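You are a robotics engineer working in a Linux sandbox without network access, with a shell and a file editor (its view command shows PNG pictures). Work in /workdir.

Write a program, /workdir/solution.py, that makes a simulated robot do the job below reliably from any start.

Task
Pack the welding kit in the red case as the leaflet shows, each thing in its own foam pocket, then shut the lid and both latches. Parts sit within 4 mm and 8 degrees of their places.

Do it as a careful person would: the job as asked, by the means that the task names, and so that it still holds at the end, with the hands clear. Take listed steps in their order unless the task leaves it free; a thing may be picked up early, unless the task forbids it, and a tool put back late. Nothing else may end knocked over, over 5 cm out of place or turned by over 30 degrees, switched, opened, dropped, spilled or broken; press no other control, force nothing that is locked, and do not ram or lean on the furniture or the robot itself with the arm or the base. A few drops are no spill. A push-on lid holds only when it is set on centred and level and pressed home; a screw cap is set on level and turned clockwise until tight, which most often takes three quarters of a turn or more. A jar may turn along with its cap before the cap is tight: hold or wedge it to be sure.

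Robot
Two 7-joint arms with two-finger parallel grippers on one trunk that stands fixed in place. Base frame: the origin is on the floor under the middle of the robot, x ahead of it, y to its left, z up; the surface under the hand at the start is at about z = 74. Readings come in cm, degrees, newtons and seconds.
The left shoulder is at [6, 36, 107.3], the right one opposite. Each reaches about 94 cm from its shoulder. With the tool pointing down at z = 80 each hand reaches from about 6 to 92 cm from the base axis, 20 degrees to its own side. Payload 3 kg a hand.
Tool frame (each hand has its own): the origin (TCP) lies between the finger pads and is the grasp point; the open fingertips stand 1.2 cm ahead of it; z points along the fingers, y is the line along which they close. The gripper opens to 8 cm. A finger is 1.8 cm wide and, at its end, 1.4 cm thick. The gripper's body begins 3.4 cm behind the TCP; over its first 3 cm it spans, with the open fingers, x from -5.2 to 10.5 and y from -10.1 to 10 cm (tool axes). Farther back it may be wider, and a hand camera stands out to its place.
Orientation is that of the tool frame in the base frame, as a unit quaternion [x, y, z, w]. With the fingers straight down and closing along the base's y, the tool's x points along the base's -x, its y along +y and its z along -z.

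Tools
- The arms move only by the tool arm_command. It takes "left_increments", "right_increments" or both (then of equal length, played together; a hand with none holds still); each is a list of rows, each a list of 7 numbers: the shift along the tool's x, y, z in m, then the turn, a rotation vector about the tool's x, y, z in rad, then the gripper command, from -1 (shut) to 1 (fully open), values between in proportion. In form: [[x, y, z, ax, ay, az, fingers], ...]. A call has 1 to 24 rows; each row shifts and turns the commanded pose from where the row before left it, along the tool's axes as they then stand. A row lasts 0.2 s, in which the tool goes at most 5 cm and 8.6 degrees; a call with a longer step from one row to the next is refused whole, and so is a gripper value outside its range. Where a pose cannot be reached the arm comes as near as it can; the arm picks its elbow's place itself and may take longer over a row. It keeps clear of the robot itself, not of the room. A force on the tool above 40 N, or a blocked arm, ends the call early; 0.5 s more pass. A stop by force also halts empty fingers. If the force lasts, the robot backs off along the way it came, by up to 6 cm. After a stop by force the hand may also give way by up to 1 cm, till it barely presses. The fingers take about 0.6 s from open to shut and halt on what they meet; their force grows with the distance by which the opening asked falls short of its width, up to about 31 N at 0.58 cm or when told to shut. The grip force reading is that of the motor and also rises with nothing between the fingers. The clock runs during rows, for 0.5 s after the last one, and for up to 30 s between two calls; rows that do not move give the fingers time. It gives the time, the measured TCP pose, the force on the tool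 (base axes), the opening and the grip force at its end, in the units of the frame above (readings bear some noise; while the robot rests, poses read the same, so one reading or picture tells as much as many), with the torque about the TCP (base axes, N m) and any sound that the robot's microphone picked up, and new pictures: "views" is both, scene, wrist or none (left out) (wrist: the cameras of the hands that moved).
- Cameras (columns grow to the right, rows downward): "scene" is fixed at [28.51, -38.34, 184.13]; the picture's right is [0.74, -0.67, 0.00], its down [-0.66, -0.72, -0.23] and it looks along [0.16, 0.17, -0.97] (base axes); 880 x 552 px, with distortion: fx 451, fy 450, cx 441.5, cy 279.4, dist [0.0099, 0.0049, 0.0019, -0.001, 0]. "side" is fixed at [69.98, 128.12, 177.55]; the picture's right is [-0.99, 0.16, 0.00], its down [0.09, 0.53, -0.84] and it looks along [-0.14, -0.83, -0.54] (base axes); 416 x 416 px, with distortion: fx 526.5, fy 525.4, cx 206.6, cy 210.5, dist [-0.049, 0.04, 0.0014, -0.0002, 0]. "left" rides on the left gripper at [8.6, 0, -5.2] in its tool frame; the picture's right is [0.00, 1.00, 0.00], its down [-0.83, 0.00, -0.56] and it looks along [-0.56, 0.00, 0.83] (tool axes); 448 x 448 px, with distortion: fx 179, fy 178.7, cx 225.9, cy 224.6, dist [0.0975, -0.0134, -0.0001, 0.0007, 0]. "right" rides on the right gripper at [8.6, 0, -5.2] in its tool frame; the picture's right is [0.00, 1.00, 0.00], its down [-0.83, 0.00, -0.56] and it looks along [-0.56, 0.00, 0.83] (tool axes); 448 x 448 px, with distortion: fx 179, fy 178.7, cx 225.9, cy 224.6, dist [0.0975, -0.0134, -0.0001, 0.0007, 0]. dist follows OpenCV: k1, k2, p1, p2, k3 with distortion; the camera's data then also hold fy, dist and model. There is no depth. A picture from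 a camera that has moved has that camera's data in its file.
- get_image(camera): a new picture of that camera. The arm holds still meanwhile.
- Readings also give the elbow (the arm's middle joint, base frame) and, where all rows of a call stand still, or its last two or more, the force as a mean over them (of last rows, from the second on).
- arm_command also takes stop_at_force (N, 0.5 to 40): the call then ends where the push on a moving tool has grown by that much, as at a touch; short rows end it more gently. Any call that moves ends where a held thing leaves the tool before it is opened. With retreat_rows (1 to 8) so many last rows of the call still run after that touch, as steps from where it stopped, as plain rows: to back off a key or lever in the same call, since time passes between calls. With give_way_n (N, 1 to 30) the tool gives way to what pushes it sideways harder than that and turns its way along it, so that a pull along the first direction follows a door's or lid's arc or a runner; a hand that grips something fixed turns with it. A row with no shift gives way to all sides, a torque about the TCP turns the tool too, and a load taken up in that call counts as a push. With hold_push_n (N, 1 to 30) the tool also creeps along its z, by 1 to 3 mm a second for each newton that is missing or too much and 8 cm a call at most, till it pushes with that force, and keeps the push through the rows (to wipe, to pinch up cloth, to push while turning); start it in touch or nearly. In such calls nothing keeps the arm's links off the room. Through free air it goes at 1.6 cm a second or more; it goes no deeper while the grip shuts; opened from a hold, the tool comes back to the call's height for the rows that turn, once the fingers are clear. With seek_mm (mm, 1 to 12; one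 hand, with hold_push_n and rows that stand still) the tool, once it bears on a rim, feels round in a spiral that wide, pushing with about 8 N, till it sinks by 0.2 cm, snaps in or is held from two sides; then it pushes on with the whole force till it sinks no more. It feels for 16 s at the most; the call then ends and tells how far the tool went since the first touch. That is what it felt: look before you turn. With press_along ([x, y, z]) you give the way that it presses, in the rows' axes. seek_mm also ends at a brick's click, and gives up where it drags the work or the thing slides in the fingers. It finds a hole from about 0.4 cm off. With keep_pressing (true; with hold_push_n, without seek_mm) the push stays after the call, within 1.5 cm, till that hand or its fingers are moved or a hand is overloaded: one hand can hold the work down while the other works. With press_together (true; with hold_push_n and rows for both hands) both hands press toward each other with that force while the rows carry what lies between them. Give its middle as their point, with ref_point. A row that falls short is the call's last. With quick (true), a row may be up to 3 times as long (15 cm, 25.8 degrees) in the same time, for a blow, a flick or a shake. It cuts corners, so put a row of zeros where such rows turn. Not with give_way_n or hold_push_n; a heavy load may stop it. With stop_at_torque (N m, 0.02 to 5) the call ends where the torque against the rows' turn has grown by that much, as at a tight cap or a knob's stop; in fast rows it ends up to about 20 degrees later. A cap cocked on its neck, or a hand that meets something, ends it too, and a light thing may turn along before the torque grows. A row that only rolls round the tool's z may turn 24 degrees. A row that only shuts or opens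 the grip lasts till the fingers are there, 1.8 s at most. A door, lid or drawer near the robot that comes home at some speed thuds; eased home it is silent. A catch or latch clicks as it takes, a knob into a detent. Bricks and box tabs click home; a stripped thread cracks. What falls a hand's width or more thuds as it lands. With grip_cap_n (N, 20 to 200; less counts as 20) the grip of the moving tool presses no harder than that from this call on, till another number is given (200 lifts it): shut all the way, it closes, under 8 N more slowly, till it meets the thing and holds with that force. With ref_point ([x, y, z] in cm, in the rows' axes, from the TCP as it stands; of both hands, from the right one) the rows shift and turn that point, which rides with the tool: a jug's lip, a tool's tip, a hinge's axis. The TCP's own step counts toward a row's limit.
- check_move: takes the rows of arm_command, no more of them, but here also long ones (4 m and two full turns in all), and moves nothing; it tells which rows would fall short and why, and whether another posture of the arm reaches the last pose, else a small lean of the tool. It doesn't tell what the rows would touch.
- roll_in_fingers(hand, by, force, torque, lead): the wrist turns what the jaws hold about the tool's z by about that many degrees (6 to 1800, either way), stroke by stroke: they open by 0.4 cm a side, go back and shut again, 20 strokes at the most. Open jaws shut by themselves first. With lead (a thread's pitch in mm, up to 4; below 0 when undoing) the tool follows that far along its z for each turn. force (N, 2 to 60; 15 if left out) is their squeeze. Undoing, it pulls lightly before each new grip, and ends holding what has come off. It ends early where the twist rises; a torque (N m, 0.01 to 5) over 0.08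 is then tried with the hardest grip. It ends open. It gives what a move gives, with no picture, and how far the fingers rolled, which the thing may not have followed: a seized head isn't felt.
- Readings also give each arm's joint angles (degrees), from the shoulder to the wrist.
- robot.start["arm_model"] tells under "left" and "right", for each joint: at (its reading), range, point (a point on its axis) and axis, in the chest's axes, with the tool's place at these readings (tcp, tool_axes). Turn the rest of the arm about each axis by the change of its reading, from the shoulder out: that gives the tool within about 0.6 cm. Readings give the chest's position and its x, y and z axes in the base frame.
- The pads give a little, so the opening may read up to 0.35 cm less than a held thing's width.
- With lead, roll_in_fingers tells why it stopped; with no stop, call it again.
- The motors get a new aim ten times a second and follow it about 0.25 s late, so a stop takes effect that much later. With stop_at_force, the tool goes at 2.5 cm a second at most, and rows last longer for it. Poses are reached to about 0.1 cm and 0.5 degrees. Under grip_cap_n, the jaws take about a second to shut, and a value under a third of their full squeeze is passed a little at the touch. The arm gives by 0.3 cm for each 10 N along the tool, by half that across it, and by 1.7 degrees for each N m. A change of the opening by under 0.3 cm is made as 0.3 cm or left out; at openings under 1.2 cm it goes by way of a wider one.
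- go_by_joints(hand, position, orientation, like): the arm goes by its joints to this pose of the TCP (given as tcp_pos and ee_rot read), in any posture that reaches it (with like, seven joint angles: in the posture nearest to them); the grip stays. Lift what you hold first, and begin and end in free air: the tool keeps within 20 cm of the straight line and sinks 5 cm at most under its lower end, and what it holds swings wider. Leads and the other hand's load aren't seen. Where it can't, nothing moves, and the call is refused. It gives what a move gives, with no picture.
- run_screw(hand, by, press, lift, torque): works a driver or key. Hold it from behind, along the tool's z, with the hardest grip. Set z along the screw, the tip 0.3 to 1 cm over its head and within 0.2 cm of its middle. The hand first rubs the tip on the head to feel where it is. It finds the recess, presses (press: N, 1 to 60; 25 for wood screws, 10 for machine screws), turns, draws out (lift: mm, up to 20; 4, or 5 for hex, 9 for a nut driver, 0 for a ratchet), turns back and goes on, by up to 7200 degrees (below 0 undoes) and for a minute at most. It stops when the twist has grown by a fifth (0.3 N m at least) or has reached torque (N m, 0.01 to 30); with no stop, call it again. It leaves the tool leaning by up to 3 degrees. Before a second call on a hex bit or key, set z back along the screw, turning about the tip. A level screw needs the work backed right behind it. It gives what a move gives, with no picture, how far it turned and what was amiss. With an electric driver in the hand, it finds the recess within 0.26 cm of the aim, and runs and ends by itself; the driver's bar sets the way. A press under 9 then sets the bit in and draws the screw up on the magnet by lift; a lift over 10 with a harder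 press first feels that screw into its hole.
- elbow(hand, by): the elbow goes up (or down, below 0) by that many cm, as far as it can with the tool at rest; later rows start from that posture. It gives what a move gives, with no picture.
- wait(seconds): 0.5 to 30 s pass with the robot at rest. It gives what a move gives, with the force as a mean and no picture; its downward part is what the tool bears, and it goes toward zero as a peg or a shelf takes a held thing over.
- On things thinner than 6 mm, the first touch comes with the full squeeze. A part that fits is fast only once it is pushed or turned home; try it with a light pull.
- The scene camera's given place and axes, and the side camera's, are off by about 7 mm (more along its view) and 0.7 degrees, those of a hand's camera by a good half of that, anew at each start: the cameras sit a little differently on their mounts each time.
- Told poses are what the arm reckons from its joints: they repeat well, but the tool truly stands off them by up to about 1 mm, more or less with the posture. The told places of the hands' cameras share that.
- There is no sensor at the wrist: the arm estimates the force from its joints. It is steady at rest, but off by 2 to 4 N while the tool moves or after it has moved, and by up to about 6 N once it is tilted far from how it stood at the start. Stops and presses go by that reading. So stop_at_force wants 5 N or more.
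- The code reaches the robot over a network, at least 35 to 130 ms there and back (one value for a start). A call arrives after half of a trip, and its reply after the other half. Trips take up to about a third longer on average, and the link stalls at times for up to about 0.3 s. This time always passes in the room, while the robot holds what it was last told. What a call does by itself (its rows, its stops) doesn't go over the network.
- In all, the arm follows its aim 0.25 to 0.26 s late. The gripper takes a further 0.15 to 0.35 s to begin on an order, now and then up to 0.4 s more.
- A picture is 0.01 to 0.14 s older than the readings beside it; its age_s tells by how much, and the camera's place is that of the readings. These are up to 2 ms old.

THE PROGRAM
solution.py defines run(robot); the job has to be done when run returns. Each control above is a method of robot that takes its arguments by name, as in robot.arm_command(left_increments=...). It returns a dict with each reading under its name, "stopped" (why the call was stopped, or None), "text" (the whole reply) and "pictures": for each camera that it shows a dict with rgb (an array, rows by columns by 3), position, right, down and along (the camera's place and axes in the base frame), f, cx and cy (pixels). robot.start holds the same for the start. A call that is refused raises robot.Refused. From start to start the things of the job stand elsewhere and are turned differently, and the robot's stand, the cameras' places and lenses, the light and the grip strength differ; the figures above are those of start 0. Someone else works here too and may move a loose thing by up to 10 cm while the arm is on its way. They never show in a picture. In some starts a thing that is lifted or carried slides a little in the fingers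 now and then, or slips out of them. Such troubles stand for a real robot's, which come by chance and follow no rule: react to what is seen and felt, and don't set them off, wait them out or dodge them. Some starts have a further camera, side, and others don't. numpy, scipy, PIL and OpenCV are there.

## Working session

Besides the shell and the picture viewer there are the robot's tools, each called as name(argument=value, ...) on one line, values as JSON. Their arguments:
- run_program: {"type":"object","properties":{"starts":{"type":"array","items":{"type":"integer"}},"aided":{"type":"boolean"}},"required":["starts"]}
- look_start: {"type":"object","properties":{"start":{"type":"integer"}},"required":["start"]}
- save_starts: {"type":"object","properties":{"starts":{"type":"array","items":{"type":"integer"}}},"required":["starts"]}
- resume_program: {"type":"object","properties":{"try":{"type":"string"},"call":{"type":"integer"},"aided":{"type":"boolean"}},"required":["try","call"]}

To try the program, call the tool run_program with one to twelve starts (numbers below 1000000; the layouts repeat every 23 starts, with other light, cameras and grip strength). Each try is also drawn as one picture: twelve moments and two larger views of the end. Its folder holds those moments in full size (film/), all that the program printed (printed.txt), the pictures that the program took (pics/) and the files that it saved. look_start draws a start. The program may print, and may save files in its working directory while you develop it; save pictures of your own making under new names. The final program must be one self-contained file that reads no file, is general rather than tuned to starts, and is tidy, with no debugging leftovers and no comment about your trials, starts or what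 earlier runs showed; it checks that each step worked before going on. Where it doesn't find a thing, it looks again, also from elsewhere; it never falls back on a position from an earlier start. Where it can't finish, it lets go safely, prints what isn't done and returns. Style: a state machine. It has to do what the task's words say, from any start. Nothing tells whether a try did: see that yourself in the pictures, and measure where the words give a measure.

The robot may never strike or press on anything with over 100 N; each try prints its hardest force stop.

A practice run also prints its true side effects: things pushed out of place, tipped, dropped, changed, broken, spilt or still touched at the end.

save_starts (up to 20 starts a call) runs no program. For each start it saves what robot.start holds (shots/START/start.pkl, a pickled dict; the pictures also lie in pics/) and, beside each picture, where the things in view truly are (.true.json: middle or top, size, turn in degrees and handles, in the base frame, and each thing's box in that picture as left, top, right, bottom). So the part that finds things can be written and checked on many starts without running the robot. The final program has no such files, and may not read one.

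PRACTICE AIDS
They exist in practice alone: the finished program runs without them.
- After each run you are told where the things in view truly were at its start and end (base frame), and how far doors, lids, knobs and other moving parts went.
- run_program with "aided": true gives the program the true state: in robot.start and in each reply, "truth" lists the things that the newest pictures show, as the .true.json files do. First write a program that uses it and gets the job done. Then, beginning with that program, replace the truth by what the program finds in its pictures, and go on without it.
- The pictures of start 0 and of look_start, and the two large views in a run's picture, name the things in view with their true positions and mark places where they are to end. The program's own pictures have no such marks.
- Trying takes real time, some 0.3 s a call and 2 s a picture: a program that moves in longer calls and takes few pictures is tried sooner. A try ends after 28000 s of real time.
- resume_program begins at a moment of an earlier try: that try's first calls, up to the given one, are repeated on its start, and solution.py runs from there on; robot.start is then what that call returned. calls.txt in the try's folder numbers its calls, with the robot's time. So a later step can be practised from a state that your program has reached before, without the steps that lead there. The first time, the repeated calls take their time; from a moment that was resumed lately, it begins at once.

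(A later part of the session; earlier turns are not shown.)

```bash
cd /workdir; ls; ls src dev tmp; wc -l src/*.py; cat build.sh
```

```text
build.sh
dev
pics
runs
shots
solution.py
src
start0
tmp
dev:
debug.py
e1.py
e2.py
e3.py
e4.py
e5.py
j1.py
j2.py
k1.py
k2.py
k3.py
k4.py
k5.py
xlib.py

src:
a_geometry.py
b_models.py
c_vision.py
d_arm.py
e_scene.py
f_plan.py
g_job.py

tmp:
a.png
allfeas.sh
b.png
c.png
case0.json
debug.txt
dims.py
dims2.py
f1.txt
f2.txt
feas.py
foamcal.py
foamfit.py
geo.py
keys.pkl
layouts.pkl
layouts.py
m.png
m2.png
mont.py
ov.py
plotlay.py
prof
show.py
src_ctx4
src_old1
t1.py
t10.py
t11.py
t12.py
t13.py
t14.py
t15.py
t16.py
t17.py
t18.py
t19.py
t2.py
t20.py
t21.py
t22.py
t23.py
t24.py
t25.py
t3.py
t4.py
t5.py
t6.py
t7.py
t8.py
t9.py
v12r.npy
v12r2.npy
why.py
  236 src/a_geometry.py
  218 src/b_models.py
  217 src/c_vision.py
  189 src/d_arm.py
   77 src/e_scene.py
  341 src/f_plan.py
  304 src/g_job.py
 1582 total
#!/bin/bash
cd /workdir && cat src/[a-g]_*.py "$@" > solution.py
```

```bash
cd /workdir; cat src/a_geometry.py src/b_models.py
```

```text
"""Packs the pipe welding kit into its case, shuts the lid and closes both latches.

Lengths are in cm and angles in degrees. A frame is a 4 x 4 matrix. The case's frame lies in
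the middle of the foam's top, with x toward the hinge and z up. A part's frame lies under its
middle as it stands in its pocket.
"""
import itertools
from dataclasses import dataclass, replace
from enum import Enum, auto
from functools import lru_cache

import cv2
import numpy as np
from scipy import ndimage
from scipy.sparse.csgraph import dijkstra
from scipy.spatial.distance import cdist
from scipy.spatial.transform import Rotation


# ---------------------------------------------------------------------------- geometry

def frame(at=(0, 0, 0), turn=(0, 0, 0)):
    """The frame at a point, turned by a rotation vector."""
    result = np.eye(4)
    result[:3, :3] = cv2.Rodrigues(np.radians(np.asarray(turn, float)))[0]
    result[:3, 3] = at
    return result


def shift(x=0.0, y=0.0, z=0.0):
    return frame((x, y, z))


def spin(x=0.0, y=0.0, z=0.0):
    return frame(turn=(x, y, z))


def inverse(pose):
    return np.linalg.inv(pose)


def carry(pose, points):
    return np.asarray(points, float) @ pose[:3, :3].T + pose[:3, 3]


def unit(vectors):
    return vectors / np.maximum(np.linalg.norm(vectors, axis=-1, keepdims=True), 1e-9)


def turn_of(pose):
    return Rotation.from_matrix(pose[:3, :3]).as_rotvec(degrees=True)


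def heading(pose):
    return np.degrees(np.arctan2(pose[1, 0], pose[0, 0]))


def level(pose, height):
    """The frame set upright at a height."""
    return frame((*pose[:2, 3], height), (0, 0, heading(pose)))


def slant(pose):
    """The angle between a frame's z and the vertical, up or down."""
    return np.degrees(np.arccos(min(1.0, abs(pose[2, 2]))))


def apart(a, b):
    """The distance and the angle between two frames."""
    return np.linalg.norm(a[:3, 3] - b[:3, 3]), np.linalg.norm(turn_of(inverse(a) @ b))


def turned(pose, turn):
    """The frame turned about its own origin by a rotation vector in the outer axes."""
    return frame(pose[:3, 3], turn) @ shift(*-pose[:3, 3]) @ pose


def turn_between(a, b):
    """The shortest rotation vector that takes the direction a to b."""
    axis = np.cross(a, b)
    return unit(axis) * np.degrees(np.arctan2(np.linalg.norm(axis), np.dot(a, b)))


def tool(at, yaw=0.0, lean=(0, 0, 0)):
    """A tool pose with the fingers down. At yaw 0 its camera is on the robot's side."""
    return frame(at, lean) @ spin(z=yaw) @ spin(y=180)


def circle(count):
    angles = np.arange(count) * 2 * np.pi / count
    return np.c_[np.cos(angles), np.sin(angles), np.zeros(count)]


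def spread(low, high, step):
    """The middles of equal stretches, none longer than step, from low to high."""
    count = max(1, int(np.ceil((high - low) / step)))
    return low + (np.arange(count) + 0.5) * (high - low) / count


@dataclass
class Solid:
    """A box, or a cylinder about its frame's z."""
    pose: np.ndarray
    half: np.ndarray
    round: bool = False
    colour: str = ""

    def moved(self, pose):
        return replace(self, pose=pose @ self.pose)

    def local(self, points):
        return (points - self.pose[:3, 3]) @ self.pose[:3, :3]

    def distance(self, points):
        local = np.abs(self.local(points))
        x, y, z = local[..., 0], local[..., 1], local[..., 2] - self.half[2]
        x, y = (np.hypot(x, y) - self.half[0], -np.inf) if self.round else (x - self.half[0], y - self.half[1])
        return (np.sqrt(np.maximum(x, 0) ** 2 + np.maximum(y, 0) ** 2 + np.maximum(z, 0) ** 2)
                + np.minimum(np.maximum(np.maximum(x, y), z), 0))

    def met(self, eye, points, grow=0.0):
        """Where each ray enters, as a share of the way from eye to its point, else infinity."""
        start = self.local(eye)
        way = self.local(points) - start + 1e-9
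        half = np.maximum(self.half + grow, 1e-3)
        a, b = (-half - start) / way, (half - start) / way
        enter, leave = np.minimum(a, b).max(-1), np.maximum(a, b).min(-1)
        if self.round:
            square = way[..., 0] ** 2 + way[..., 1] ** 2
            middle = -(way[..., :2] @ start[:2]) / square
            depth = middle ** 2 - (start[:2] @ start[:2] - half[0] ** 2) / square
            reach = np.sqrt(np.maximum(depth, 0))
            enter, leave = np.maximum(enter, middle - reach), np.minimum(leave, middle + reach)
        return np.where((enter < leave) & (leave > 0), enter, np.inf)

    def shell(self, step):
        """Points all over the surface."""
        lines = [np.linspace(-h, h, int(np.ceil(2 * h / step)) + 1) for h in self.half]
        if self.round:
            ring = circle(max(8, int(2 * np.pi * self.half[0] / step))) * self.half[0]
            points = np.vstack([ring + (0, 0, z) for z in lines[2]])
        else:
            points = np.stack(np.meshgrid(*lines), -1).reshape(-1, 3)
            points = points[np.isclose(np.abs(points), self.half).any(1)]
        return carry(self.pose, points)

    def outline(self, eye, step):
        """Points on the outline as seen from eye: their places, tangents and outward ways."""
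        eye, half, axes, found = self.local(eye), self.half, np.eye(3), []
        if self.round:
            ring = circle(max(12, int(2 * np.pi * half[0] / step)))
            side_seen = ring @ eye > half[0]
            for sign in (-1, 1):
                rim = ring[side_seen != (sign * eye[2] > half[2])]
                found.append((rim * half[0] + sign * half[2] * axes[2], np.cross(axes[2], rim),
                              rim + sign * axes[2]))
            off = np.hypot(eye[0], eye[1])
            for sign in (-1, 1) if off > half[0] else ():
                angle = np.arctan2(eye[1], eye[0]) + sign * np.arccos(half[0] / off)
                out = np.array([np.cos(angle), np.sin(angle), 0])
                points = out * half[0] + spread(-half[2], half[2], step)[:, None] * axes[2]
                found.append((points, points * 0 + axes[2], points * 0 + out))
        else:
            for k, a, b in itertools.product(range(3), (-1, 1), (-1, 1)):
                i, j = (k + 1) % 3, (k + 2) % 3
                if (a * eye[i] > half[i]) != (b * eye[j] > half[j]):
                    out = a * axes[i] + b * axes[j]
                    points = out * half + spread(-half[k], half[k], step)[:, None] * axes[k]
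                    found.append((points, points * 0 + axes[k], points * 0 + out))
        points, along, out = (np.vstack(column) for column in zip(*found or [np.zeros((3, 0, 3))]))
        return carry(self.pose, points), along @ self.pose[:3, :3].T, out @ self.pose[:3, :3].T


def box(x0, x1, y0, y1, z0, z1, colour=""):
    low, high = np.array([x0, y0, z0], float), np.array([x1, y1, z1], float)
    return Solid(frame((low + high) / 2), np.abs(high - low) / 2, False, colour)


def rod(start, end, radius, colour=""):
    start, end = np.asarray(start, float), np.asarray(end, float)
    half = np.array([radius, radius, np.linalg.norm(end - start) / 2])
    return Solid(frame((start + end) / 2, turn_between((0, 0, 1), end - start)), half, True, colour)


def disc(radius, z0, z1, colour="", x=0.0, y=0.0):
    return rod((x, y, z0), (x, y, z1), radius, colour)


def moved(pose, solids):
    return [solid.moved(pose) for solid in solids]


def distance(solids, points):
    """How far each point is from the nearest of the solids."""
    return np.min([solid.distance(points) for solid in solids], axis=0)


def cloud(solids, step):
    return np.vstack([solid.shell(step) for solid in solids])


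class Skin:
    """The points of a surface, gathered in patches so that far ones are ruled out quickly."""

    def __init__(self, points, cell):
        patch = np.unique(np.floor(points / cell), axis=0, return_inverse=True)[1].ravel()
        sizes = np.bincount(patch)
        self.points = np.array([np.resize(points[patch == k], (sizes.max(), 3)) for k in range(len(sizes))])
        self.middles = (self.points.min(1) + self.points.max(1)) / 2
        self.radii = np.linalg.norm(self.points - self.middles[:, None], axis=-1).max(1)
        self.middle = (points.min(0) + points.max(0)) / 2
        self.radius = np.linalg.norm(points - self.middle, axis=1).max()

    def clearance(self, solids, poses, enough):
        """For each pose, how far the surface stays from the solids, up to enough."""
        least = np.full(len(poses), float(enough))
        turns, places = poses[:, :3, :3].transpose(0, 2, 1), poses[:, None, :3, 3]
        middle, middles = self.middle @ turns + places[:, 0], self.middles @ turns + places
        centres, sizes = np.array([(solid.pose[:3, 3], solid.half) for solid in solids]).transpose(1, 0, 2)
        gaps = cdist(centres, middle).min(1, initial=np.inf) - np.linalg.norm(sizes, axis=1) - self.radius
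        for solid in itertools.compress(solids, gaps < enough):
            near = np.flatnonzero((solid.distance(middle) - self.radius < least) & (least > -0.5))
            rows, patches = np.nonzero(solid.distance(middles[near]) - self.radii < least[near, None])
            if len(rows):
                points = self.points[patches] @ turns[near[rows]] + places[near[rows]]
                np.minimum.at(least, near[rows], solid.distance(points).min(1))
        return least


def hidden(solids, eye, points, grow=0.0, share=1.0):
    """Which of the points the solids hide from the eye."""
    result = np.zeros(points.shape[:-1], bool)
    for solid in solids:
        result |= solid.met(eye, points, grow) < share
    return result


# ---------------------------------------------------------------------------- the hand

FINGERTIP = 1.2
FULL_OPENING = 8.0
CAMERA_AT = np.array([8.6, 0.0, -5.2])
CAMERA_SLANT = 34.0
PALM = [box(-2.1, 2.1, -10.1, 10.1, -10, -3.4), box(-3.1, 3.1, -5, 5, -10, -6.5), box(-5.2, -2, -1.5, 1.5, -8, -4.1)]
CAMERA_BODY = [box(-1.3, 1.3, -1.6, 1.6, -1.9, 0).moved(frame(CAMERA_AT, (0, -CAMERA_SLANT, 0))),
               rod((8, 0, -7), (2.5, 0, -9.5), 0.6)]
WRIST = [disc(4.7, -27, -10), box(-3.4, 3.4, -9.5, 0, -14.9, -10.3), box(-1.2, 1.2, 0, 10.2, -12.7, -10)]
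FINGER = [box(-0.9, 0.9, 0, 1.4, -0.6, FINGERTIP), box(-1, 1, 0, 1.8, -2.15, -0.6), box(-1.05, 1.05, 0, 2.7, -3.4, -2.15),
          box(-0.95, 0.95, -0.7, 0, -2.6, 0).moved(frame((0, 1.4, 0.1), (30, 0, 0)))]


def fingers(opening):
    return moved(shift(y=opening / 2), FINGER) + moved(spin(z=180) @ shift(y=opening / 2), FINGER)


# ---------------------------------------------------------------------------- the case and the bench

BENCH_HEIGHT = 74.0
FOAM_HEIGHT = 2.18
FOAM_TOP = BENCH_HEIGHT + FOAM_HEIGHT
RIM = 1.0
HINGE = (12.0, 0.0, RIM)
LID_OPEN = 105.0
LID_LOW = 30.0
LATCHES = (-11.0, 11.0)


def walls(z0, z1):
    return [box(-11.7, -11.3, -19.2, 19.2, z0, z1), box(11.3, 11.7, -19.2, 19.2, z0, z1),
            box(-11.7, 11.7, -19.2, -18.8, z0, z1), box(-11.7, 11.7, 18.8, 19.2, z0, z1)]


FOAM = box(-11.3, 11.3, -18.8, 18.8, -FOAM_HEIGHT, 0)
TRAY = walls(-FOAM_HEIGHT, RIM) + [box(-13.2, -11.7, -5.2, 5.2, -1.2, 0.2)]
LID = walls(RIM, 4.8) + [box(-11.7, 11.7, -19.2, 19.2, 4.4, 4.8)]
FLAPS = [box(-17.3, -11.7, y - 1.5, y + 1.5, 2.2, 3.4) for y in LATCHES]

BENCH = box(-21.6, 47.6, -45.7, 150, -6, -FOAM_HEIGHT)
STAND = [box(26.2, 47.6, -25.5, 25.5, 16.2, 18), box(26.2, 47.6, -25.5, -23.7, -FOAM_HEIGHT, 18),
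         box(26.2, 47.6, 23.7, 25.5, -FOAM_HEIGHT, 18)]
LEAFLET = box(0, 8, -22.5, 21, 0, 31).moved(shift(26.4, 0, 18.2) @ spin(y=31))
FURNITURE = STAND + [LEAFLET, box(-60, 50, -56, -45.7, -20, 100), box(47.6, 58, -50, 150, -20, 100),
                     box(14, 47.6, 49, 66, -FOAM_HEIGHT, 5.5), box(13, 47.6, 64, 110, -FOAM_HEIGHT, 9),
                     box(24, 47.6, 60, 110, 9, 45)]


def lid_frame(angle):
    """How the lid is moved from shut when it stands open by an angle."""
    return frame(HINGE, (0, angle, 0)) @ inverse(frame(HINGE))


def polygon_edges(corners, step=0.3):
    """Points along a clockwise polygon: their places, tangents and outward ways."""
    corners = np.c_[corners, np.zeros(len(corners))]
    points, along = [], []
    for a, b in zip(corners, np.roll(corners, -1, 0)):
        length = np.linalg.norm(b - a)
        if length > 0.8:
            points.append(a + spread(0.15, length - 0.15, step)[:, None] * unit(b - a))
            along.append(points[-1] * 0 + unit(b - a))
    return np.vstack(points), np.vstack(along), np.cross((0, 0, 1), np.vstack(along))


def oblong_edges(x0, x1, y0, y1):
    return polygon_edges([(x1, y1), (x1, y0), (x0, y0), (x0, y1)])


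def circle_edges(x, y, radius, z=0.0):
    ring = circle(max(12, int(radius * 20)))
    return ring * radius + (x, y, z), np.cross((0, 0, 1), ring), ring


def joined(edge_sets):
    return tuple(np.vstack(column) for column in zip(*edge_sets))


def painted(edges, colour):
    """Edges, with the contrast of the colour that lies inside them."""
    return (*edges, np.tile(CONTRASTS[colour], (len(edges[0]), 1)))


# ---------------------------------------------------------------------------- the kit

# How the colour just outside a thing differs from its own. The fourth figure takes a step of either sign.
CONTRASTS = {"dark": (0.33, 0.33, 0.33, 0), "hole": (0.33, 0.33, 0.33, 0), "white": (-0.33, -0.33, -0.33, 0),
             "metal": (0, 0, 0, 1), "blue": (0.6, 0.3, -0.9, 0), "yellow": (-0.3, -0.3, 0.6, 0),
             "orange": (-0.7, 0.25, 0.45, 0), "green": (0.45, -0.9, 0.45, 0), "wood": (-0.7, 0, 0.7, 0)}
HUES = {"blue": (-136, 30), "yellow": (50, 14), "orange": (26, 13), "green": (143, 30), "wood": (36, 14)}


@dataclass
class Grip:
    """Where the fingertips take a part, and how wide it is there. At yaw 0 they close along its y.

    They may also close askew on a bar, which turns it into line, and lean sideways on a round one.
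    """
    at: tuple
    width: float
    yaws: tuple = tuple(range(0, 360, 15))
    skews: tuple = ()
    leans: tuple = ()


SKEWS = (-58, -48, -35, -20, 20, 35, 48, 58)
LEANS = (-10, -5, 5, 10)


@dataclass(eq=False)
class Kind:
    """A sort of part, with its pockets (x, y, yaw). It looks the same after a turn by repeat."""
    name: str
    solids: list
    grips: list
    pockets: list
    depth: float = 1.6
    repeat: float = 0.0
    outlines: list = None
    focus: float = 1.3

    def __post_init__(self):
        self.shell = cloud(self.solids, 0.6)
        self.skin = Skin(self.shell[self.shell[:, 2] > 0.3], 2.0)
        self.height = self.shell[:, 2].max()
        self.colours = {solid.colour for solid in self.solids} - {""}
        self.colours -= {"hole", "metal"} if self.colours & {"dark", "green"} else set()
        self.radius = np.hypot(*self.shell[:, :2].T).max()
        self.outlines = self.outlines or [circle_edges(x, y, self.radius + 0.06) for x, y, _ in self.pockets]

    def edges(self, eye):
        """The edges that show from eye."""
        found = []
        for solid in self.solids:
            if solid.colour:
                edges = painted(solid.outline(eye, np.clip(self.radius / 8, 0.12, 0.5)), solid.colour)
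                alike = [other for other in self.solids if other is not solid and other.colour == solid.colour]
                lost = hidden(alike, eye, edges[0], -0.01, np.inf) | hidden(self.solids, eye, edges[0], -0.03)
                found.append([column[~lost] for column in edges])
        return joined(found)


def mark(radius, z, colour, x=0.0, y=0.0):
    return disc(radius, z, z + 0.01, colour, x, y)


def cup(size, radius, height, bore, y):
    return Kind(f"{size} cup die", [disc(radius, 0, height, "dark"), mark(bore, height, "hole")],
                [Grip((0, 0, 1.9), 2 * radius)], [(-3.23, y, 0)])


def nose(size, radius, shoulder, height, tip, y):
    return Kind(f"{size} nose die",
                [disc(radius, 0, shoulder, "dark"), disc(tip, shoulder, height, "dark"), mark(0.41, height, "hole")],
                [Grip((0, 0, shoulder + 0.3), 2 * tip)], [(-8.63, y, 0)])


WELDER = Kind(
    "welder",
    [box(-5.31, -0.6, -4.73, 5.01, 0.1, 4.15, "green"), rod((-0.6, 2.35, 2.15), (11.1, 2.35, 2.15), 1.69, "green"),
     box(-5.67, -4.5, -5.24, -0.06, 3.9, 4.2, "green"), box(-6.7, -4.5, -5.24, 0, 0, 3.7),
     box(-7.45, -5.31, 0.2, 4.7, 0.4, 3.8), box(-14.55, -7.45, 0.69, 4.19, 1.25, 2.97, "metal"),
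     mark(0.36, 2.97, "hole", -12.95, 2.4), mark(0.36, 2.97, "hole", -10.36, 2.4),
     box(0.7, 13.2, -5, -1.6, 0, 2.8), box(11.1, 14.6, -2, 3.2, 1, 2.7), disc(1.35, 4.15, 5.9, "", -2.7, -0.15)],
    [Grip((-3.68, -1.3, 2.85), 6.16, (90, 270))], [(5.6, 3.48, -90)], 1.6, 360,
    [polygon_edges([(9.9, 18.22), (9.9, 11.07), (10.41, 11.07), (10.41, 8.95), (10.81, 8.95), (10.81, 3.9),
                    (9.92, 3.9), (9.92, -7.86), (8.86, -7.86), (8.86, -11.26), (3.51, -11.26), (3.51, -9.76),
                    (0.46, -9.76), (0.46, 2.91), (3.81, 2.91), (3.81, -7.78), (6.05, -7.78), (6.05, 3.9),
                    (0.19, 3.9), (0.19, 10.33), (5.56, 10.33), (5.56, 11.07), (6.07, 11.07), (6.07, 18.22)])], 3.3)
CUPS = [cup("small", 1.58, 3.1, 1.1, 15.845), cup("medium", 1.88, 3.2, 1.35, 10.54),
        cup("large", 2.28, 3.42, 1.69, 4.433)]
NOSES = [nose("small", 1.58, 1.88, 3.48, 0.91, 15.84), nose("medium", 1.88, 2.0, 3.6, 1.18, 10.535),
         nose("large", 2.28, 2.05, 3.78, 1.53, 4.433)]
COUPLER = Kind("coupler", [disc(1.44, 0, 3.38), mark(1.44, 3.39, "white"), mark(0.98, 3.4, "hole")],
               [Grip((0, 0, 1.9), 2.88)], [(2.98, 16.055, 0), (2.98, 12.25, 0)], focus=3.3)
BOLT = Kind("bolt", [disc(0.3, 0, 2.5, "metal"), disc(0.65, 2.5, 3.3, "metal"), mark(0.33, 3.3, "hole")],
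            [Grip((0, 0, 2.2), 1.3)], [(2.185, y, 0) for y in (-12.785, -14.988, -17.19)],
            outlines=[circle_edges(2.185, y, 0.39) for y in (-12.785, -14.988, -17.19)], focus=3.3)
TAPE = Kind(
    "tape measure",
    [box(-2.45, 2.45, -2.45, 0.25, 0, 2.6, "yellow"), disc(2.2, 0, 2.6, "yellow", 0.25, 0.25),
     disc(1.3, 0, 2.6, "yellow", -1.15, 1.15), box(-2.45, 0.25, 0, 1.15, 0, 2.6, "yellow"),
     box(-1.15, 0.25, 0, 2.45, 0, 2.6, "yellow"), mark(1.46, 2.6, "dark")],
    [Grip((0, -0.4, 1.7), 4.9, (90, 270), (-20, 20)), Grip((-0.4, 0, 1.7), 4.9, (0, 180), (-20, 20))],
    [(7.595, -14.99, -90)], 1.2, 360,
    [oblong_edges(5.01, 10.18, -17.58, -12.4)])
MARKER = Kind(
    "marker", [box(-0.75, 0.75, -5, 1.8, 1.02, 1.06, "white"), box(-0.31, 0.31, -5, 1.8, 1.06, 1.5, "white"),
               box(-0.7, 0.7, -5, 1.8, 0, 1.02), rod((0, 1.8, 0.75), (0, 5, 0.75), 0.77, "dark")],
    [Grip((0, y, 0.45), 1.5, (90, 270), SKEWS, LEANS) for y in (0, -1.5, 1.5, -2.8, 2.8, -4, 4)],
    [(-5.625, -0.965, -90)], 0.7, 360,
    [oblong_edges(-10.71, -0.54, -1.85, -0.08)])
FOOT = Kind("stand foot", [box(-4, 4, -1, 1, 0, 2.2, "blue"), mark(0.4, 2.2, "white")],
            [Grip((x, 0, 1.5), 2.0, (0, 180), SKEWS) for x in (0, -1.5, 1.5, -2.8, 2.8)],
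            [(-2.02, -8.27, 90), (-8.82, -8.27, 90)], 1.0, 180,
            [oblong_edges(-3.085, -0.96, -12.335, -4.21), oblong_edges(-9.88, -7.755, -12.335, -4.21)])
KEY = Kind(
    "key", [rod((0, -3.6, 0.8), (0, 3.6, 0.8), 0.8, "orange"), rod((0.8, 0, 0.76), (11.2, 0, 0.3), 0.3, "dark")],
    [Grip((0, y, 0.5), 1.6, (90, 270), SKEWS) for y in (-1.7, 1.7, -2.6, 2.6)]
    + [Grip((x, 0, 0.2), 0.6, (0, 180), SKEWS) for x in (2.6, 4.5)], [(-5.425, -16.275, 90)], 0.95, 360,
    [polygon_edges([(-1.74, -15.39), (-1.74, -17.16), (-9.09, -17.16), (-9.09, -15.39), (-5.88, -15.39),
                    (-5.88, -4.87), (-4.99, -4.87), (-4.99, -15.39)])])
KIT = [WELDER, *CUPS, *NOSES, COUPLER, BOLT, TAPE, MARKER, FOOT, KEY]  # In the order of the leaflet.
BLOCK = Kind("wooden block", [box(-4.6, 4.6, -1.35, 1.35, 0, 1.8, "wood")], [], [], repeat=180)


@dataclass(eq=False)
class Pocket:
    """A pocket in the foam: the frame of its part in the case's, and the edges of its mouth."""
    kind: Kind
    pose: np.ndarray
    edges: tuple


POCKETS = [Pocket(kind, frame((x, y, -kind.depth), (0, 0, yaw)), painted(outline, "dark"))
           for kind in KIT for (x, y, yaw), outline in zip(kind.pockets, kind.outlines)]
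```

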